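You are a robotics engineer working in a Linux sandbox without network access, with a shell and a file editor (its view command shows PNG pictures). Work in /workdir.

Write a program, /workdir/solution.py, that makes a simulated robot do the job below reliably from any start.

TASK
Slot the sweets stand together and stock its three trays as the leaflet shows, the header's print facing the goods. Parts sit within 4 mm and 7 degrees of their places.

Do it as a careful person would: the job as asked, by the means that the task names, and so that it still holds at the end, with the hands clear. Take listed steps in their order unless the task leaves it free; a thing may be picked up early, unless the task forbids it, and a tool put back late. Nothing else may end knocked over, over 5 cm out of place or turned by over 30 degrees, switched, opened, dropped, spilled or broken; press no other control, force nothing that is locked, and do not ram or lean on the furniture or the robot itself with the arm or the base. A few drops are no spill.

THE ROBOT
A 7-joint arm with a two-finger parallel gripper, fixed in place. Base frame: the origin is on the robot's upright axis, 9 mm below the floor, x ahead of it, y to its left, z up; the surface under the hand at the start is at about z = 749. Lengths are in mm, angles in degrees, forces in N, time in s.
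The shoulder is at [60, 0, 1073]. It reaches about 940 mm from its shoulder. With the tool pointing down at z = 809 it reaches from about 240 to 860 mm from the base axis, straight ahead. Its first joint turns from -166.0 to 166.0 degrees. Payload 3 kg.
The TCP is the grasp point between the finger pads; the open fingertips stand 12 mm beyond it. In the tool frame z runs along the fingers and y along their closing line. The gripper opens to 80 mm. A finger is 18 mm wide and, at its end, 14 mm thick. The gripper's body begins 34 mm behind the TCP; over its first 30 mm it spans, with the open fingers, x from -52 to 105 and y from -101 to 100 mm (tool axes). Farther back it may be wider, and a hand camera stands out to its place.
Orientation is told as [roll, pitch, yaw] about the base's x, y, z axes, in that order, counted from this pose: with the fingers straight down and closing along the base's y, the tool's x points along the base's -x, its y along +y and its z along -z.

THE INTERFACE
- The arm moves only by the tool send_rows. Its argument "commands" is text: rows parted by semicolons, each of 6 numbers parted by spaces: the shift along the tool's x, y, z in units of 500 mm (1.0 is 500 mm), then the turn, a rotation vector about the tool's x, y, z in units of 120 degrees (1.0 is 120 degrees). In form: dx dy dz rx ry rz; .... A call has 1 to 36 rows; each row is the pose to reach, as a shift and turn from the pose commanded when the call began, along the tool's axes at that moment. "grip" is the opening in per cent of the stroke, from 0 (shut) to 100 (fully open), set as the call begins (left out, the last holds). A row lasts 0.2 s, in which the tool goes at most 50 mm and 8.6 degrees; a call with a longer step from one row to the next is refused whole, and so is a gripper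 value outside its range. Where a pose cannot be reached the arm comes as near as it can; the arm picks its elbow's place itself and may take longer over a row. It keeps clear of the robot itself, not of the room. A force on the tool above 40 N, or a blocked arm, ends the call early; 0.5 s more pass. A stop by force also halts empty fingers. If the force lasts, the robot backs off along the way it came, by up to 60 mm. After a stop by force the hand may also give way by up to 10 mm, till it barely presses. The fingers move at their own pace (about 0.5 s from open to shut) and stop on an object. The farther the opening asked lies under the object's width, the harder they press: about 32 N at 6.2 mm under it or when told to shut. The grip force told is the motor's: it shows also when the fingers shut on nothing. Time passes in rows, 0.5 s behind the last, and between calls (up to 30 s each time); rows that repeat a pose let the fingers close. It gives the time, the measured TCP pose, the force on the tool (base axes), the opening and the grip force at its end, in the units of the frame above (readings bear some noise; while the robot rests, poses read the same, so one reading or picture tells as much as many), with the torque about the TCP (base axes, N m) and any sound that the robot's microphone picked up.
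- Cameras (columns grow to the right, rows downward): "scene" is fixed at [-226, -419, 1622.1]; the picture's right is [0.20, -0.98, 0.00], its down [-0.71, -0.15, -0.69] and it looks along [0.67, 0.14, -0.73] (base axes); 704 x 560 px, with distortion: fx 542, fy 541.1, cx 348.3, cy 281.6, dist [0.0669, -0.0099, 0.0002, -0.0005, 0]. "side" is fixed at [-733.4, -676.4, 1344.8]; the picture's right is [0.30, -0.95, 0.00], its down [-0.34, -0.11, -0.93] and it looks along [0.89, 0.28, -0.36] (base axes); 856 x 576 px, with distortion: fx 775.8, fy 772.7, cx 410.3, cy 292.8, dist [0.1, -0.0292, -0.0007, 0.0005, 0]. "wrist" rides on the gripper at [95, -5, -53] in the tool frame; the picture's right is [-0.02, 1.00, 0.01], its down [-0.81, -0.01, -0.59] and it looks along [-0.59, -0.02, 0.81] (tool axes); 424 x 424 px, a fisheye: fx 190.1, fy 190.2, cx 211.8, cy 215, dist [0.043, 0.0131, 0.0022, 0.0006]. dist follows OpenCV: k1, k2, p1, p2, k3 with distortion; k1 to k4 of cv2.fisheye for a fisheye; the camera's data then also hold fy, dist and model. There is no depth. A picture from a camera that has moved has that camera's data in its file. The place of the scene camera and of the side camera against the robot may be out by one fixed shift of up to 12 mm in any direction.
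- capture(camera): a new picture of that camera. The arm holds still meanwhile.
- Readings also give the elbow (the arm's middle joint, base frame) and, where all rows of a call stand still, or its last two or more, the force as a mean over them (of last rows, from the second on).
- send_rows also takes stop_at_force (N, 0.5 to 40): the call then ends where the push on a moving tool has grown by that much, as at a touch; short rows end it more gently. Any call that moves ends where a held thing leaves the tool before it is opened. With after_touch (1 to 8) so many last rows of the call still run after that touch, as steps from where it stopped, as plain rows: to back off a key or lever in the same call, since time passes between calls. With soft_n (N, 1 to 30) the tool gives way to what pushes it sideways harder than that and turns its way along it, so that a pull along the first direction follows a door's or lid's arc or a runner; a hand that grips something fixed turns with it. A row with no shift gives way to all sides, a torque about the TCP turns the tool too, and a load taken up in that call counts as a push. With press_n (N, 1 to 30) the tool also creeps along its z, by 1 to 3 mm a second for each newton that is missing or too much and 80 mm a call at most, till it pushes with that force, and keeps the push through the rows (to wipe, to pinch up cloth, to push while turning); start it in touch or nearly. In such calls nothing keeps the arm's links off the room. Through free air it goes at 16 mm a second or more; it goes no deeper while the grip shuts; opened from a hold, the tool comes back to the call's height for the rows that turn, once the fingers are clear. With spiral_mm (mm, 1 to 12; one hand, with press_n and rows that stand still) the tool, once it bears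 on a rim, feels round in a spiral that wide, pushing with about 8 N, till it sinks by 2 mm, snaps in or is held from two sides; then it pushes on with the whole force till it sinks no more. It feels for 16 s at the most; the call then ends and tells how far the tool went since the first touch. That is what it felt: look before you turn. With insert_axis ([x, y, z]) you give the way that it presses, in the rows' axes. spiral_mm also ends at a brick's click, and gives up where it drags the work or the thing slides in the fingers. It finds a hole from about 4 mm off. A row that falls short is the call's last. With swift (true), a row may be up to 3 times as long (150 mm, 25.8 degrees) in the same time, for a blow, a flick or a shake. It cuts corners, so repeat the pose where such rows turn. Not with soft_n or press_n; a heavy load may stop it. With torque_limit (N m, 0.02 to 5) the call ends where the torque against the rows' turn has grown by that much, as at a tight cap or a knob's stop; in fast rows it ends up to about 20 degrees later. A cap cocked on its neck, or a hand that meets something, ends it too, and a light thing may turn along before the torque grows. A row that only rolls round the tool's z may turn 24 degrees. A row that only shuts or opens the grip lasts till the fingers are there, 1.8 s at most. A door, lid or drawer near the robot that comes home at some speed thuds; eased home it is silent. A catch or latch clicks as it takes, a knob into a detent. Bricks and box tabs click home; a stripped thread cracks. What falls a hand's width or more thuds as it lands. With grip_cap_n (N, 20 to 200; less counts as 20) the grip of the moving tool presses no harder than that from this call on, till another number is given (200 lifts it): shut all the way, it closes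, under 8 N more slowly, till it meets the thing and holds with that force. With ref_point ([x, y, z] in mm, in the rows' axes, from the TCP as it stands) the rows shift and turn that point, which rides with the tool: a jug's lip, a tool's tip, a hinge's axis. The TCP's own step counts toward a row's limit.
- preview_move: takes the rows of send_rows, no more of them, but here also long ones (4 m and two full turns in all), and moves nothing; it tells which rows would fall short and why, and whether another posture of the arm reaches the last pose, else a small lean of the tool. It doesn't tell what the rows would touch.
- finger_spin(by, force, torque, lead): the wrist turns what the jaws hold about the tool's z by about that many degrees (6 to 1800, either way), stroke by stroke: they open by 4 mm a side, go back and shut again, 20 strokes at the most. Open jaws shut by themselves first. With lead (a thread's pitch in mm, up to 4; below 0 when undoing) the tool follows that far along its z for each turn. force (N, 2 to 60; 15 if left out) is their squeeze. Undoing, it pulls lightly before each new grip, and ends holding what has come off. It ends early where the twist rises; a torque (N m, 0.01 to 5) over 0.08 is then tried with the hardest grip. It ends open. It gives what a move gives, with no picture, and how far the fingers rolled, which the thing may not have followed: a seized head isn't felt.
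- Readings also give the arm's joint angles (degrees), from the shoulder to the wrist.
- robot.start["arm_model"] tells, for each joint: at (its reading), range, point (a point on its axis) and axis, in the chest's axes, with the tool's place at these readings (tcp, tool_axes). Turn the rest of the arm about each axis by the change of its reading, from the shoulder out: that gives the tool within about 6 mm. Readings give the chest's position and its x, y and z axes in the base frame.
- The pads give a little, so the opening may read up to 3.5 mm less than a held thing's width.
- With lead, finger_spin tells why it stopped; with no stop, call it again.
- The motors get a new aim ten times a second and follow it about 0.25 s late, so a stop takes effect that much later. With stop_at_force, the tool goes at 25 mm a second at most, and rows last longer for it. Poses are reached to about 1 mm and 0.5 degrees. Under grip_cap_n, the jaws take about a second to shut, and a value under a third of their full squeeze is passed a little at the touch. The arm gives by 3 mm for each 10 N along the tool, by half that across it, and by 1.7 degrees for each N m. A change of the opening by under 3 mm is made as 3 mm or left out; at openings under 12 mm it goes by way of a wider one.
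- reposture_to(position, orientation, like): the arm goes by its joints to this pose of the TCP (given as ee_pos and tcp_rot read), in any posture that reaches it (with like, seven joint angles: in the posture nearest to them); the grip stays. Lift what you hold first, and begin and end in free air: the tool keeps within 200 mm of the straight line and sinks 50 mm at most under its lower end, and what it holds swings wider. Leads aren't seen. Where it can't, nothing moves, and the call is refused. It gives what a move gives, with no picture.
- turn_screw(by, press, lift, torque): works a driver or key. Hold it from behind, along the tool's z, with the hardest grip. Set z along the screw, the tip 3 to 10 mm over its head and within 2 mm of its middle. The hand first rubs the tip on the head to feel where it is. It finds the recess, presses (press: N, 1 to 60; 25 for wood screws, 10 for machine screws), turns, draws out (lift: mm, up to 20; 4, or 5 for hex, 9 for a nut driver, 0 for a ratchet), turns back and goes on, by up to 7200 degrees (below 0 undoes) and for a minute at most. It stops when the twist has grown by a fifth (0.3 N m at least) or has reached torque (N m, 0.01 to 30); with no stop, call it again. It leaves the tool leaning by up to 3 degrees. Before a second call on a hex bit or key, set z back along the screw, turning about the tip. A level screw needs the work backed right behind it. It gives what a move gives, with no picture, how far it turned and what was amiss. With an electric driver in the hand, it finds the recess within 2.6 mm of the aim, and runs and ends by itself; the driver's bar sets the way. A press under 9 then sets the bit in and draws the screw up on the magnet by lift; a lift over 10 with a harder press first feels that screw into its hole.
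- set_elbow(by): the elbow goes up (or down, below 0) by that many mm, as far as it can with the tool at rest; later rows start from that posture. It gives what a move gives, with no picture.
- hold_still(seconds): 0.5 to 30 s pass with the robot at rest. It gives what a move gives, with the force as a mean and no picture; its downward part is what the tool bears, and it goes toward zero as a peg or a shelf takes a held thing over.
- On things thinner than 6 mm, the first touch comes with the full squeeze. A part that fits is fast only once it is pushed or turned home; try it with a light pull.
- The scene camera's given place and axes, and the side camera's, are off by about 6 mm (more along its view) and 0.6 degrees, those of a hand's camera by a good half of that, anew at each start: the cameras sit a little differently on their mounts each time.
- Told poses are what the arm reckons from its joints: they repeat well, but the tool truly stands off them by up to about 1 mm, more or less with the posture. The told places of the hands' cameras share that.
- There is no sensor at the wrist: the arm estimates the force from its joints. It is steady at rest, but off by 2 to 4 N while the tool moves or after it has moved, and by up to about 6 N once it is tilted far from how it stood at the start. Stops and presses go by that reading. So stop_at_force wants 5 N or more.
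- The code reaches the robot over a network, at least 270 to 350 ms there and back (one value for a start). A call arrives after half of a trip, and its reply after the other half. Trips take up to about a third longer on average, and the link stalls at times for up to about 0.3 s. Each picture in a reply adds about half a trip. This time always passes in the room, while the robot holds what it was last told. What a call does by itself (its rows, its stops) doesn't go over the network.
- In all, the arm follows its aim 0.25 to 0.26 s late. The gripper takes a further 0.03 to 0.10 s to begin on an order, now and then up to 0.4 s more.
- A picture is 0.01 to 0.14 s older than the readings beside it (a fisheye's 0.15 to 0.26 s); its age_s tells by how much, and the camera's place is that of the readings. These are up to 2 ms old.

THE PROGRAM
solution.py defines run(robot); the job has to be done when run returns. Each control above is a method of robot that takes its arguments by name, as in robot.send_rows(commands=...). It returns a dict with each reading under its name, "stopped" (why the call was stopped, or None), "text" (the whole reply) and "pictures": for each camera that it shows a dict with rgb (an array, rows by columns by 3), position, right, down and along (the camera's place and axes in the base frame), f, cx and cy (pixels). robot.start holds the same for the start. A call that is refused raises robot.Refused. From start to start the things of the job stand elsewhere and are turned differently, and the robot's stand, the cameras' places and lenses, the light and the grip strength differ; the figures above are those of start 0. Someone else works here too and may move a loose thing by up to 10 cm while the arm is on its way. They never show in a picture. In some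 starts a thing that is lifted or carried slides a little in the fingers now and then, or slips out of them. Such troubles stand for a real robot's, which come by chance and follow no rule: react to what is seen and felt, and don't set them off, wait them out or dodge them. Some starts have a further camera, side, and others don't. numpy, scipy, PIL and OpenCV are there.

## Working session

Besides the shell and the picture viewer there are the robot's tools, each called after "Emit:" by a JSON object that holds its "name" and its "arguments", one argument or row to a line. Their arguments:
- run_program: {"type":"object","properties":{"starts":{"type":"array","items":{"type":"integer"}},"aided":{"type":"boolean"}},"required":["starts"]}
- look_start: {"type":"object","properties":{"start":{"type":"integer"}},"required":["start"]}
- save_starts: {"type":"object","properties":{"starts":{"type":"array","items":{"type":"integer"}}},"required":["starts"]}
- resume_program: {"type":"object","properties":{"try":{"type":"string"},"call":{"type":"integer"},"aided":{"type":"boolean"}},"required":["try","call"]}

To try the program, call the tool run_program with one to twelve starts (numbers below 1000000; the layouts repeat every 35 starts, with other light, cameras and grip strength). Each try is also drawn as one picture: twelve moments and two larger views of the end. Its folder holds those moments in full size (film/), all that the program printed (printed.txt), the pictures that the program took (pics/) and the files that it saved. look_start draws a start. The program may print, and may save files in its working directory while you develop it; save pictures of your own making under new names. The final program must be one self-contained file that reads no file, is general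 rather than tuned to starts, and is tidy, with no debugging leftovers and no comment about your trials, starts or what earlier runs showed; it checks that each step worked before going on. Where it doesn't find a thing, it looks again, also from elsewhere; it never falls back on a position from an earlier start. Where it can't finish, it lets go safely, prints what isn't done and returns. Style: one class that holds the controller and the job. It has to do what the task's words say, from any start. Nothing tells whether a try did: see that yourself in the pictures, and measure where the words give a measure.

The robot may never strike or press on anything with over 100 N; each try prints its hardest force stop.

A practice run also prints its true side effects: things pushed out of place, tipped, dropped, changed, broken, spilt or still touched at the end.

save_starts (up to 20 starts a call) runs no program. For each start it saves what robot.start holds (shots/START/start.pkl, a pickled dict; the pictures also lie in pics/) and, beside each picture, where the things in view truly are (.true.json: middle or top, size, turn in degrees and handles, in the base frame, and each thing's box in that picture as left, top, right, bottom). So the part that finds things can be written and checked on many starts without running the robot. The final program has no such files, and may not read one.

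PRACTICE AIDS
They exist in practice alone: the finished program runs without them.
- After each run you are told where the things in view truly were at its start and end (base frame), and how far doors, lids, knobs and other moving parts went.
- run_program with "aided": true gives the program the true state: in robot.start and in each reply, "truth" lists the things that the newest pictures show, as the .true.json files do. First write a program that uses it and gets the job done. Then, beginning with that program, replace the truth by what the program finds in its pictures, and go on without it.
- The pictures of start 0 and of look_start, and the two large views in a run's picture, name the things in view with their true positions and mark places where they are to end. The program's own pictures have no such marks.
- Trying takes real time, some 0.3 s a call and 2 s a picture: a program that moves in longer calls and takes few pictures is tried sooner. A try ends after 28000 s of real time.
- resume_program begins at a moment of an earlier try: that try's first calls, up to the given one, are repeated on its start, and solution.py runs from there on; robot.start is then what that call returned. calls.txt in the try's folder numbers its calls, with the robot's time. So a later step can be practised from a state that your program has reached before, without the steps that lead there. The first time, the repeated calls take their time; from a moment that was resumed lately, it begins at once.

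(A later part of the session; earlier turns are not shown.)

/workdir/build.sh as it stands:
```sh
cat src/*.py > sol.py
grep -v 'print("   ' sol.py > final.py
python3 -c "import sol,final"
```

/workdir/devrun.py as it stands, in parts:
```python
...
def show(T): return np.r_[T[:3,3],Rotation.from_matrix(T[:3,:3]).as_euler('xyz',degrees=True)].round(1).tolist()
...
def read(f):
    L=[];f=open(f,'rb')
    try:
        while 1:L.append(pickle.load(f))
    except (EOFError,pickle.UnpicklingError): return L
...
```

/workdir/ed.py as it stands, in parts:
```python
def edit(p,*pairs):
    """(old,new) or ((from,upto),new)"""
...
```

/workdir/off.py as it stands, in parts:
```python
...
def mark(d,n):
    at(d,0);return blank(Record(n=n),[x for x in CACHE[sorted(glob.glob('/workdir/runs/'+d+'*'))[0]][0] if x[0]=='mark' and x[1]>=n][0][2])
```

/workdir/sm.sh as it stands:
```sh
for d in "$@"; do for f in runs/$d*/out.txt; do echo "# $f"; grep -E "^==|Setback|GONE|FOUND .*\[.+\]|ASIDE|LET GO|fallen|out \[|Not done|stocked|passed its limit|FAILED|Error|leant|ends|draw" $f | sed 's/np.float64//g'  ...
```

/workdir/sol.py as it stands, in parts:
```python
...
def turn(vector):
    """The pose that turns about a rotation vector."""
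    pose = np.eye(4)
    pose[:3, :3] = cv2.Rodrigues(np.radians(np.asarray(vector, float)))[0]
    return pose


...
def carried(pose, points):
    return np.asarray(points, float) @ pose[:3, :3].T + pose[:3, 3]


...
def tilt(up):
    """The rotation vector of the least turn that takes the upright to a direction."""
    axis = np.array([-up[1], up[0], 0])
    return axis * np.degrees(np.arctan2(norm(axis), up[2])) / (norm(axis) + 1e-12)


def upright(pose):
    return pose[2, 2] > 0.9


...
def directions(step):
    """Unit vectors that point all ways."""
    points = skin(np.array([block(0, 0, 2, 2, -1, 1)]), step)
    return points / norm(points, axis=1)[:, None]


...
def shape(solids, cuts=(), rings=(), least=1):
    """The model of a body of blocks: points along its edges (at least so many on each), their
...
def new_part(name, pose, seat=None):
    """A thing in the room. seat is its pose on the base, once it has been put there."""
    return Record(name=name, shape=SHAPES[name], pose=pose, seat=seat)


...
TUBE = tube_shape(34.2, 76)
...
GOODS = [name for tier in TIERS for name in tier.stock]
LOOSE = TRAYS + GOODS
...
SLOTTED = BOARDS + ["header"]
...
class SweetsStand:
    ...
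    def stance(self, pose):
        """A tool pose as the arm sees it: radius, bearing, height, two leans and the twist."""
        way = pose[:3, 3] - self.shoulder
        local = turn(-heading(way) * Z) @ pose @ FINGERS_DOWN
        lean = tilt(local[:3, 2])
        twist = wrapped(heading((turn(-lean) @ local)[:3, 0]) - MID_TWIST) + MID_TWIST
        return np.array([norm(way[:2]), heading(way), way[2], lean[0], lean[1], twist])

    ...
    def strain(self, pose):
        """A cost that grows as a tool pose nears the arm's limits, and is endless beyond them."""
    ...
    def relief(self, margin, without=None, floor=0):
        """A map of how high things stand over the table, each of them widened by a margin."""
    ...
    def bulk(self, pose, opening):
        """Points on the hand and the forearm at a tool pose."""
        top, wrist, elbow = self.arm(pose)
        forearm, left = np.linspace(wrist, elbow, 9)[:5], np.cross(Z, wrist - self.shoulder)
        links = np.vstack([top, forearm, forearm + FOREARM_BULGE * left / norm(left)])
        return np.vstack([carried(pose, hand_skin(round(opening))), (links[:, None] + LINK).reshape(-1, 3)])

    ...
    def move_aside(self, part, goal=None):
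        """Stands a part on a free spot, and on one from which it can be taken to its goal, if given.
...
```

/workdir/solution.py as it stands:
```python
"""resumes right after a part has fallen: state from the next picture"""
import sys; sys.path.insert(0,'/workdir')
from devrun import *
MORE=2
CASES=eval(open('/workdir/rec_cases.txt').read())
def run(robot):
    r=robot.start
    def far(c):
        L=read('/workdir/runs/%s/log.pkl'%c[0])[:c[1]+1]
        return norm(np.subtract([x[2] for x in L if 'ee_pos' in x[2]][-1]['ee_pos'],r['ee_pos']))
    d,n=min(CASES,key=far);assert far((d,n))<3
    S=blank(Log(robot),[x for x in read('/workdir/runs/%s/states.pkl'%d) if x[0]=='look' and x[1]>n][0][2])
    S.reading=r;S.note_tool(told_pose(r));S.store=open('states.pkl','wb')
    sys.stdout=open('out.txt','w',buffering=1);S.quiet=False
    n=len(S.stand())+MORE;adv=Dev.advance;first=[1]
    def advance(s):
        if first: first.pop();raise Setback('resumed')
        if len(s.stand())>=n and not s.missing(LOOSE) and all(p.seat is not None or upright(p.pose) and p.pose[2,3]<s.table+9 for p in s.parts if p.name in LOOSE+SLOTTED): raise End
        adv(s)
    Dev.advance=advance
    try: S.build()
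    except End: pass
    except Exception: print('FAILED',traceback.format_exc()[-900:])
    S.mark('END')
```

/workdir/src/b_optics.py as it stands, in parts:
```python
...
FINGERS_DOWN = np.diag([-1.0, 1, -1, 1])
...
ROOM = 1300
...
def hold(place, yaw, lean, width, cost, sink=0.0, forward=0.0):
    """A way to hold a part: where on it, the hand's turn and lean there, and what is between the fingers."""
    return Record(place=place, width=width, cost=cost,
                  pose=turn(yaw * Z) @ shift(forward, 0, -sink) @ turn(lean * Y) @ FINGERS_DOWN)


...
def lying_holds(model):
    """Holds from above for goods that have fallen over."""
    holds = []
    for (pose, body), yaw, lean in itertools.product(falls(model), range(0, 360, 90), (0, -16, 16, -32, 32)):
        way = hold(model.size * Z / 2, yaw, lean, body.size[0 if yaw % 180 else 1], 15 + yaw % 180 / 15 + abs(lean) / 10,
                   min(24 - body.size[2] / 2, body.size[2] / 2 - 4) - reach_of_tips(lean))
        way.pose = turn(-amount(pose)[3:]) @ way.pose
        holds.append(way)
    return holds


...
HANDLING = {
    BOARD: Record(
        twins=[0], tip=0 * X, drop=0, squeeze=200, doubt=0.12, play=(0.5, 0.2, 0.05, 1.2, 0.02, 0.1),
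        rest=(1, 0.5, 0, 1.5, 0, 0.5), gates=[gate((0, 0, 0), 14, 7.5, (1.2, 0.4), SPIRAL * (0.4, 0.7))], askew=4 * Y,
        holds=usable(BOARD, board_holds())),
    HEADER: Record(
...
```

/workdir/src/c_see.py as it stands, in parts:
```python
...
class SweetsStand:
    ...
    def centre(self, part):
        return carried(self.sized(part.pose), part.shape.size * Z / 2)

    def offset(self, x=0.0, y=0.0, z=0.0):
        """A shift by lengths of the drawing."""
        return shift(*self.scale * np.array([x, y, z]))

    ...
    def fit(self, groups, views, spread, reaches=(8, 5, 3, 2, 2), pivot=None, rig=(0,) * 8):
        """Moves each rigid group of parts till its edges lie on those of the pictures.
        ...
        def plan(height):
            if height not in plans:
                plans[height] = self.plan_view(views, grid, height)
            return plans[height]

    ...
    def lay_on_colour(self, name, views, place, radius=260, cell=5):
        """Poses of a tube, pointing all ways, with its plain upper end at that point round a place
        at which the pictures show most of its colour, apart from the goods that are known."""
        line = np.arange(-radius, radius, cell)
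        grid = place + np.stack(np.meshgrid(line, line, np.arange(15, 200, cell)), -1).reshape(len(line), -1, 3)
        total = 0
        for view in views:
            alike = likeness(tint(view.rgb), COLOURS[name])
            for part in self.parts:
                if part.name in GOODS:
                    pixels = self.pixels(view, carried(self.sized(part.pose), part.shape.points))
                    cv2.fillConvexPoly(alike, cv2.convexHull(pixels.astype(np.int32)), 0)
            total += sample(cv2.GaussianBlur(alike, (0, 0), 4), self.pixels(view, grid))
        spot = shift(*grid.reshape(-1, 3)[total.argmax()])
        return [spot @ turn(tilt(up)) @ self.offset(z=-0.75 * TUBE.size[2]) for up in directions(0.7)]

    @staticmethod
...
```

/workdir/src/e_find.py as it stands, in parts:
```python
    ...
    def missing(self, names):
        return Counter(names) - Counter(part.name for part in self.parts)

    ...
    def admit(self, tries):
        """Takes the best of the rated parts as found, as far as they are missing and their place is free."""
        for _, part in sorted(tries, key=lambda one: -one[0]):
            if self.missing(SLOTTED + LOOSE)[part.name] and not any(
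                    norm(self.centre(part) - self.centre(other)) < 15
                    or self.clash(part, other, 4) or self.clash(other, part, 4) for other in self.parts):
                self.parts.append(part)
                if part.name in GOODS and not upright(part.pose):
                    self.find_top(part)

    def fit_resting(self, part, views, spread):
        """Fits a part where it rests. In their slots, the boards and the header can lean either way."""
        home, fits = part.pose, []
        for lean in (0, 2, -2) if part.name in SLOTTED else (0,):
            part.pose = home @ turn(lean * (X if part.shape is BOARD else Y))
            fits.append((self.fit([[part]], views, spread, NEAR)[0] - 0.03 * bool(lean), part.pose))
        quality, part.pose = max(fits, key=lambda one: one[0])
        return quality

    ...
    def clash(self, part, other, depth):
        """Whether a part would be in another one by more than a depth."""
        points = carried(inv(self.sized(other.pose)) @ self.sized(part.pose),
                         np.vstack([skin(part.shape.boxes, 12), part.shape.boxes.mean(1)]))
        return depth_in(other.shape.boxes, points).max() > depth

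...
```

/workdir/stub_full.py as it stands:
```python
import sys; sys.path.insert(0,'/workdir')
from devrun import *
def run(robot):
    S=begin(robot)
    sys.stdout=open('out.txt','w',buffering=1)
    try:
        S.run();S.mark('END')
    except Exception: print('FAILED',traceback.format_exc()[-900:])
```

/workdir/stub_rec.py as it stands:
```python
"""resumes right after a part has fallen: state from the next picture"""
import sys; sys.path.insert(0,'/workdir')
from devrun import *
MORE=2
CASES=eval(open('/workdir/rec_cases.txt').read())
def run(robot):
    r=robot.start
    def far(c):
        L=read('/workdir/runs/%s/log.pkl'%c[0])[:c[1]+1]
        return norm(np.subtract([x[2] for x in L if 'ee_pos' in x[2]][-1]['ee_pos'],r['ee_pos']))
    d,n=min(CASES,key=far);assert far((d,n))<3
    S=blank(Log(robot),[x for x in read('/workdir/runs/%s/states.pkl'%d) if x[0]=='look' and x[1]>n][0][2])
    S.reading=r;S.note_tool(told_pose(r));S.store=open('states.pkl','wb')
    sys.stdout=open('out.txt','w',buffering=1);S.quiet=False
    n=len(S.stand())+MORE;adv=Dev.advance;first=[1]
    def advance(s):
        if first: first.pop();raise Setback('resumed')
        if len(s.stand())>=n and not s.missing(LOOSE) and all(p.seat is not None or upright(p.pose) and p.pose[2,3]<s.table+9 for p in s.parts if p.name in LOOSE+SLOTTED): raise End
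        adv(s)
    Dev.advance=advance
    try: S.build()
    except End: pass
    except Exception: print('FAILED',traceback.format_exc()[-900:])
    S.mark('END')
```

View /workdir/v/a.png

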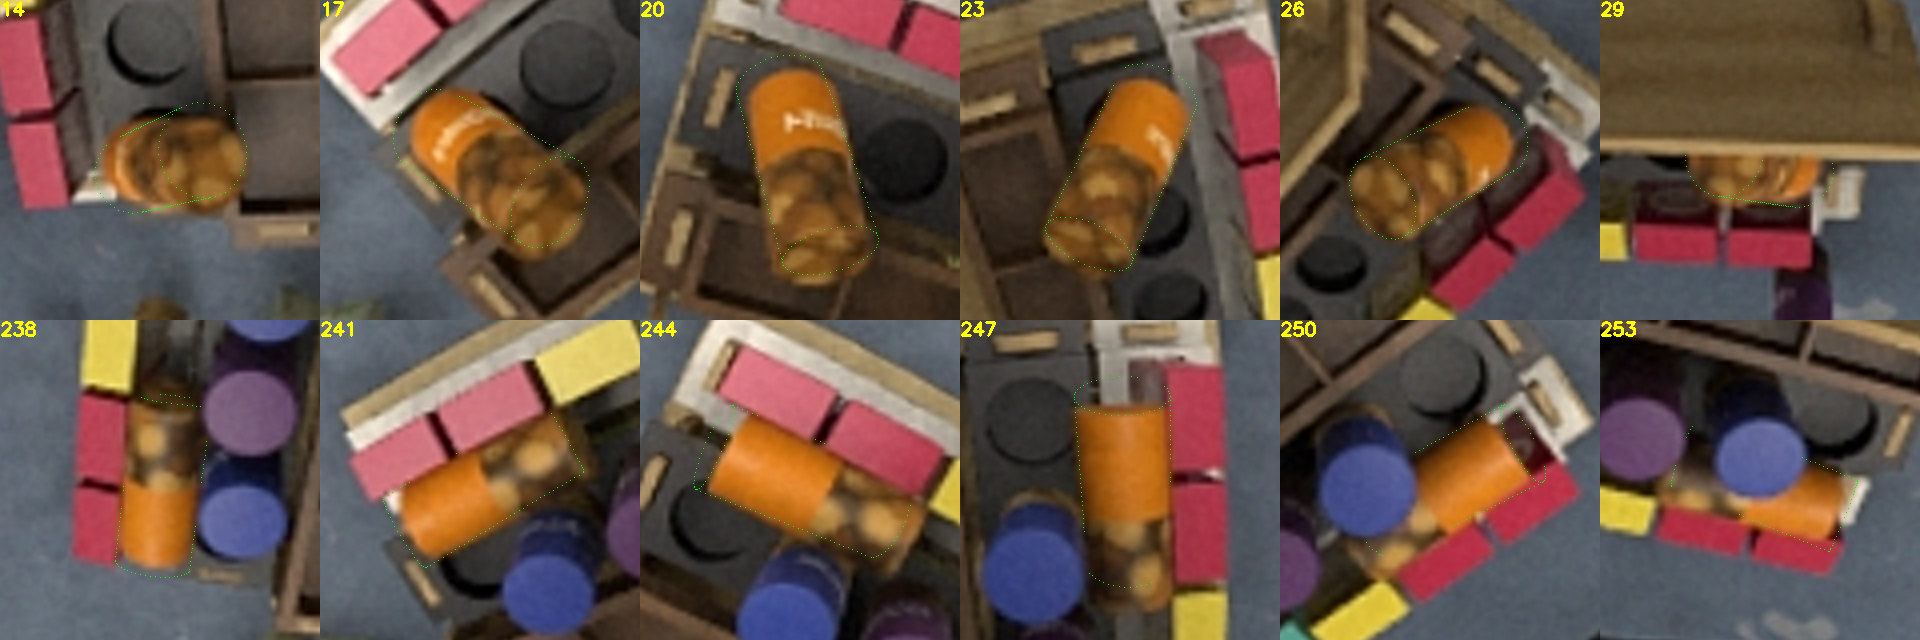

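```bash
cd /workdir && python3 - <<'E'
from ed import edit
edit('src/c_see.py',
('''        return [spot @ turn(tilt(up)) @ self.offset(z=-0.75 * TUBE.size[2]) for up in directions(0.7)]
''','''        tubes = [new_part(name, spot @ turn(tilt(up)) @ self.offset(z=-0.75 * TUBE.size[2])) for up in directions(0.5)]
        tubes.sort(key=lambda tube: -self.fit([[tube]], views, (8, 8, 8, 25, 25, 25), (8, 6, 5, 4, 3), spot)[0])
        return [tube.pose for tube in tubes[:10]]
'''),
('''"""Poses of a tube, pointing all ways, with its plain upper end at that point round a place
        at which''','''"""The best fitting poses of a tube that has its plain upper end at that point round a place
        at which'''))
E
sh build.sh; python3 t33.py 052_start2 3 1 | tail -n +2 | cut -c1-150; cp v/a.png v/b.png;  python3 t33.py 052_start2 64 1 | tail -n +2 | cut -c1-150; python3 -c "
import cv2,numpy as np;cv2.imwrite('v/a.png',np.vstack([cv2.imread('v/b.png'),cv2.imread('v/a.png')]))"
```

```text
1427 Counter({'hazelnut tube': 1})
   fallen [('hazelnut tube', np.float64(0.89)), ('hazelnut tube', np.float64(0.84))]
0.89 [13.7, -69.5, 134.4, 170.4, -33.8, -134.7] []
0.84 [14.9, -68.4, 133.7, 170.6, -35.8, -135.2] []
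t 15.544214010238647 [-13. -84.  91.]
t 16.316312074661255
0.89 [ -4. -79. 105.] [-0.5  -0.27 -0.82]
0.84 [ -4. -79. 105.] [-0.53 -0.29 -0.8 ]
0.71 [ -9. -82.  97.] [-0.52 -0.29 -0.81]
0.67 [-10. -77.  60.] [-0.3  -0.37  0.88]
1287 Counter({'hazelnut tube': 1})
   fallen [('hazelnut tube', np.float64(0.81)), ('hazelnut tube', np.float64(0.86)), ('hazelnut tube', np.float64(0.86))]
0.81 [-40.6, -17.7, 89.1, 91.1, -21.6, -3.4] [('cherry pack', [4]), ('cherry pack', [4])]
0.86 [-43.7, -17.7, 87.6, 89.7, -12.4, 0.7] [('cherry pack', [4]), ('cherry pack', [4, 6])]
0.86 [-42.5, -17.8, 87.9, 90.0, -30.3, -0.8] [('cherry pack', [4]), ('cherry pack', [4])]
t 16.455639123916626 [-43. -71.  88.]
t 17.259392738342285
0.86 [-43. -53.  88.] [ 0.01 -1.    0.  ]
0.86 [-43. -53.  88.] [-0.01 -1.   -0.  ]
0.74 [-44. -53.  90.] [ 0.02 -0.99 -0.15]
0.67 [-40. -63.  76.] [-0.1  -0.9   0.42]
```

View /workdir/v/a.png

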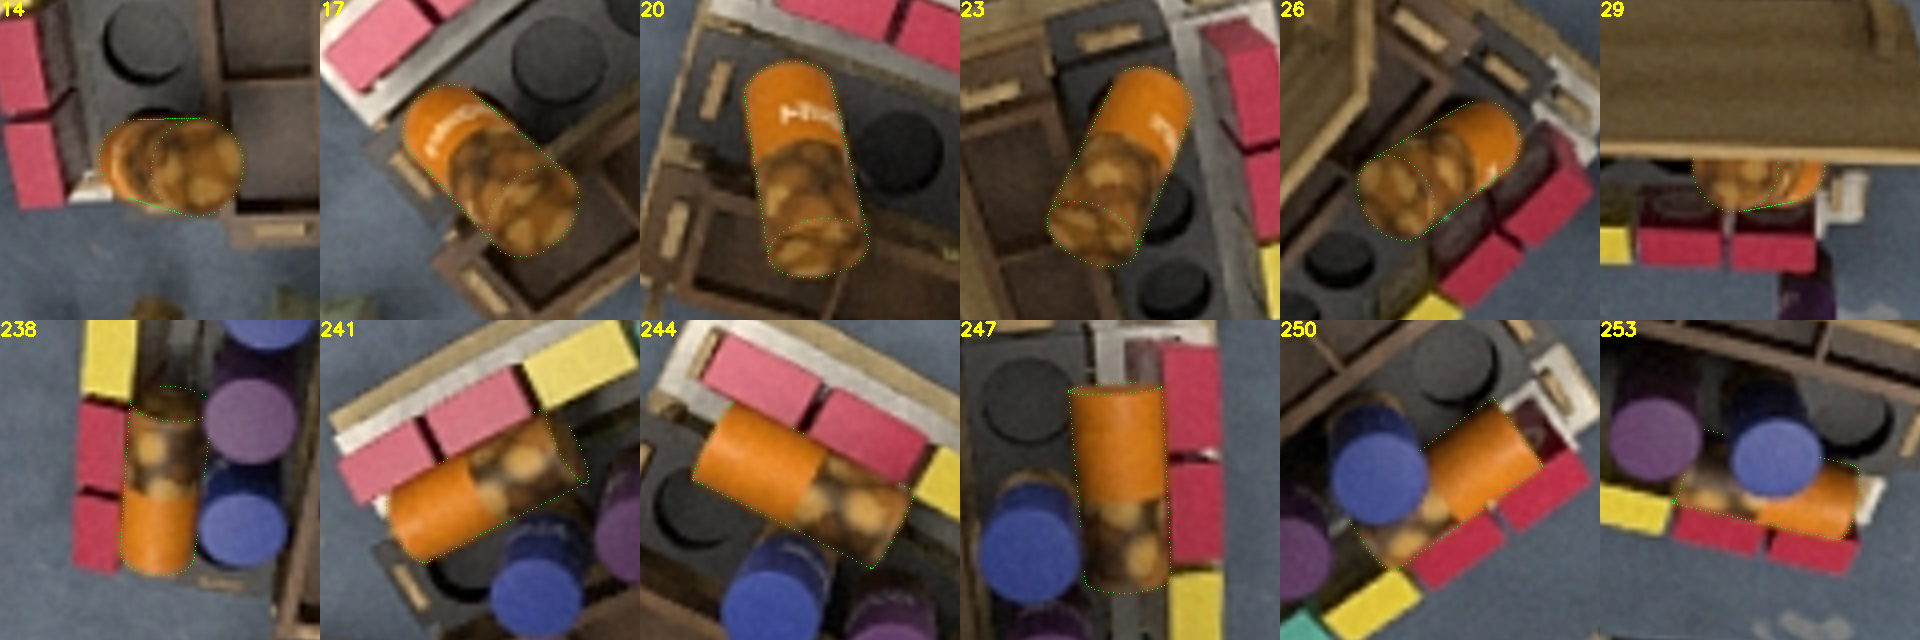

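```bash
cd /workdir && python3 - <<'E'
from ed import edit
s=open('src/e_find.py').read()
if 'def in_place_of' not in s:
  edit('src/e_find.py',
(('            if self.missing(SLOTTED + LOOSE)[part.name] and not any(','                self.parts.append(part)\n                if part.name in GOODS'),
'''            if self.missing(SLOTTED + LOOSE)[part.name] and not any(self.in_place_of(part, other) for other in self.parts):
'''),
('''    def fit_resting(''','''    def in_place_of(self, part, other):
        """Whether a part would be where another one is. Goods may have given way a little."""
        depth = 8 if other.name in GOODS else 4
        return (norm(self.centre(part) - self.centre(other)) < 15
                or self.clash(part, other, depth) or self.clash(other, part, depth))

    def fit_resting('''))
E
sh build.sh; cp stub_rec.py solution.py
```

```text
(no output)
```

Emit:
{"name": "resume_program", "arguments": {
  "try": "041_start2",
  "call": 389
}}

```text
start 2: the program ran to its end; ended at 1919 s after 358 calls; force stops 0; side effects: the hand isn't clear of st rose3; picture: runs/055_start2/film.png
truly, at the start (base frame, mm): side board middle [615.0, 308.0, 825.0], turned -14.0 degrees; side board middle [647.0, 300.0, 825.0], turned -14.0 degrees; white stand tray middle [451.0, 300.0, 746.0], turned -111.0 degrees; mint gum pack middle [458.0, -384.0, 764.0], turned 22.0 degrees; mint gum pack middle [538.0, -435.0, 764.0], turned -41.0 degrees; lemon drop pack middle [356.0, 120.0, 764.0], turned 132.0 degrees; cherry drop pack middle [476.0, -285.0, 764.0], turned -66.0 degrees; cherry drop pack middle [261.0, -304.0, 764.0], turned -15.0 degrees; black stand tray middle [373.0, 376.0, 746.0], turned -108.0 degrees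; hazelnut tube middle [205.0, -454.0, 772.0], turned 29.0 degrees; peanut tube middle [341.0, -216.0, 772.0], turned 153.0 degrees; raisin tube middle [296.0, -77.0, 772.0], turned 155.0 degrees; peanut tube middle [277.0, -210.0, 772.0], turned 41.0 degrees; hazelnut tube middle [532.0, -282.0, 772.0], turned 158.0 degrees; brown stand tray middle [542.0, 263.0, 746.0], turned -97.0 degrees; rose delight pack middle [404.0, -537.0, 771.0], turned -137.0 degrees
truly, at the end (base frame, mm): side board middle [503.0, 77.0, 824.0], turned -111.0 degrees; side board middle [422.0, -137.0, 824.0], turned -111.0 degrees; white stand tray middle [405.0, -8.0, 774.0], turned -111.0 degrees; mint gum pack middle [435.0, 70.0, 797.0], turned 69.0 degrees; mint gum pack middle [420.0, 30.0, 797.0], turned 69.0 degrees; lemon drop pack middle [406.0, -8.0, 797.0], turned -111.0 degrees; cherry drop pack middle [375.0, -86.0, 797.0], turned 69.0 degrees; cherry drop pack middle [391.0, -47.0, 797.0], turned 69.0 degrees; black stand tray middle [450.0, -25.0, 802.0], turned -111.0 degrees; hazelnut tube middle [431.0, -102.0, 842.0], turned 54.0 degrees; peanut tube middle [464.0, 14.0, 833.0], turned 42.0 degrees; raisin tube middle [450.0, -26.0, 833.0], turned -76.0 degrees; peanut tube middle [277.0, -210.0, 772.0], turned 41.0 degrees; hazelnut tube middle [480.0, 54.0, 833.0], turned -32.0 degrees; brown stand tray middle [496.0, -43.0, 830.0], turned -111.0 degrees; rose delight pack middle [524.0, 30.0, 860.0], turned -110.0 degrees
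```

```bash
cd /workdir && N=25 sh sm.sh 055
```

```text
# runs/055_start2/out.txt
Setback: resumed
   fallen [('hazelnut tube', (0.89)), ('hazelnut tube', (0.85))]
== hazelnut tube @41 t=1031 cpu=41
ASIDE hazelnut tube False
== peanut tube @61 t=1084 cpu=45
ASIDE hazelnut tube False
== raisin tube @80 t=1133 cpu=51
ASIDE hazelnut tube False
== peanut tube @99 t=1175 cpu=54
ASIDE hazelnut tube False
ASIDE peanut tube False
ASIDE hazelnut tube False
ASIDE pistachio pack True
== peanut tube @111 t=1236 cpu=118
ASIDE hazelnut tube False
ASIDE peanut tube False
ASIDE hazelnut tube False
Setback: cannot get hold of the peanut tube
== peanut tube @121 t=1288 cpu=179
ASIDE hazelnut tube False
ASIDE peanut tube False
ASIDE hazelnut tube False
Setback: cannot get hold of the peanut tube
== peanut tube @131 t=1340 cpu=239
ASIDE hazelnut tube False
```

```bash
cd /workdir && python3 - <<'E'
from ed import edit
s=open('src/b_optics.py').read()
if '-32, 32, -50, 50' not in s: edit('src/b_optics.py',('(0, -16, 16, -32, 32))','(0, -16, 16, -32, 32, -50, 50))'))
E
sh build.sh; cat > t34.py <<'E'
from off import *
S=mark(sys.argv[1],int(sys.argv[2]))
for p in S.parts:
  if p.name in GOODS and p.seat is None and (not upright(p.pose) or p.pose[2,3]>S.table+9):
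    t=time.time();a=S.plan(p,p.pose);print(p.name,carried(inv(S.base.pose),S.centre(p)).round(),p.pose[2,:3].round(2),a and (round(a.cost),show(a.hold@FINGERS_DOWN),S.stance(p.pose@a.hold).round()),'%.1fs'%(time.time()-t))
    if not a:
        R=S.relief(1,p);how=HANDLING[p.shape]
        for w in how.holds:
            for k in how.twins:
                T=p.pose@turn(k*Z)@S.offset(*w.place)@w.pose
                if abs(T[2,1])<(.06 if p.shape.round else .35) and T[2,2]<-.6:
                    P=S.bulk(T,max(12.5,w.width*S.scale+6));c,r=(P[:,:2]+ROOM+.5).astype(int).T;o=R.heights[r,c]-P[:,2]+S.table+1;j=o.argmax()
                    print('   w%d'%w.width,'strain %.1f'%S.strain(T),S.stance(T).round()[[0,3,4,5]],'lift %.1f'%o[j],carried(inv(T),P[j]).round())
    S.pick=lambda pl:print('    aside',round(pl.cost),show(pl.hold@FINGERS_DOWN),show(pl.goal));S.set_down=lambda p:None
    S.move_aside(p);print('   %.0fs'%(time.time()-t))
E
python3 t34.py 055_start2 41
```

```text
hazelnut tube [ -4. -79. 105.] [ 0.56  0.14 -0.82] (38, [7.2, 2.6, 35.5, -180.0, 40.0, -160.0], array([ 378.,  -16., -227.,   -2.,   -6.,   18.])) 0.4s
    aside 33 [7.2, 2.6, 35.5, -180.0, 40.0, -160.0] [440.9, 333.5, 752.4, 0.0, -90.0, 0.0]
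ASIDE hazelnut tube True
   9s
```

Emit:
{"name": "resume_program", "arguments": {
  "try": "041_start2",
  "call": 389
}}

```text
start 2: the program ran to its end; ended at 1289 s after 144 calls; force stops 0; side effects: the hand isn't clear of st hazel0; picture: runs/056_start2/film.png
truly, at the start (base frame, mm): side board middle [615.0, 308.0, 825.0], turned -14.0 degrees; side board middle [647.0, 300.0, 825.0], turned -14.0 degrees; white stand tray middle [451.0, 300.0, 746.0], turned -111.0 degrees; mint gum pack middle [458.0, -384.0, 764.0], turned 22.0 degrees; mint gum pack middle [538.0, -435.0, 764.0], turned -41.0 degrees; lemon drop pack middle [356.0, 120.0, 764.0], turned 132.0 degrees; cherry drop pack middle [476.0, -285.0, 764.0], turned -66.0 degrees; cherry drop pack middle [261.0, -304.0, 764.0], turned -15.0 degrees; black stand tray middle [373.0, 376.0, 746.0], turned -108.0 degrees; hazelnut tube middle [205.0, -454.0, 772.0], turned 29.0 degrees; peanut tube middle [341.0, -216.0, 772.0], turned 153.0 degrees; raisin tube middle [296.0, -77.0, 772.0], turned 155.0 degrees; peanut tube middle [277.0, -210.0, 772.0], turned 41.0 degrees; hazelnut tube middle [532.0, -282.0, 772.0], turned 158.0 degrees; brown stand tray middle [542.0, 263.0, 746.0], turned -97.0 degrees; rose delight pack middle [404.0, -537.0, 771.0], turned -137.0 degrees
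truly, at the end (base frame, mm): side board middle [503.0, 77.0, 824.0], turned -111.0 degrees; side board middle [422.0, -136.0, 824.0], turned -111.0 degrees; white stand tray middle [405.0, -8.0, 774.0], turned -111.0 degrees; mint gum pack middle [435.0, 70.0, 797.0], turned 69.0 degrees; mint gum pack middle [420.0, 30.0, 797.0], turned 69.0 degrees; lemon drop pack middle [406.0, -8.0, 797.0], turned -111.0 degrees; cherry drop pack middle [375.0, -86.0, 797.0], turned 69.0 degrees; cherry drop pack middle [391.0, -48.0, 797.0], turned 69.0 degrees; black stand tray middle [450.0, -25.0, 802.0], turned -111.0 degrees; hazelnut tube middle [419.0, 346.0, 772.0], turned 158.0 degrees; peanut tube middle [465.0, 14.0, 833.0], turned -168.0 degrees; raisin tube middle [450.0, -26.0, 833.0], turned -46.0 degrees; peanut tube middle [434.0, -64.0, 833.0], turned -150.0 degrees; hazelnut tube middle [479.0, 54.0, 833.0], turned -32.0 degrees; brown stand tray middle [497.0, -42.0, 830.0], turned -111.0 degrees; rose delight pack middle [404.0, -537.0, 771.0], turned -137.0 degrees
```

```bash
cd /workdir && N=25 sh sm.sh 056
```

```text
# runs/056_start2/out.txt
Setback: resumed
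   fallen [('hazelnut tube', (0.88)), ('hazelnut tube', (0.82))]
== hazelnut tube @41 t=1030 cpu=40
ASIDE hazelnut tube True
== hazelnut tube @130 t=1251 cpu=69
ASIDE hazelnut tube True
== END @144 t=1289 cpu=73
```

```bash
cd /workdir && sh build.sh && cp stub_full.py solution.py && cp -r src /tmp/src_056
```

```text
(no output)
```

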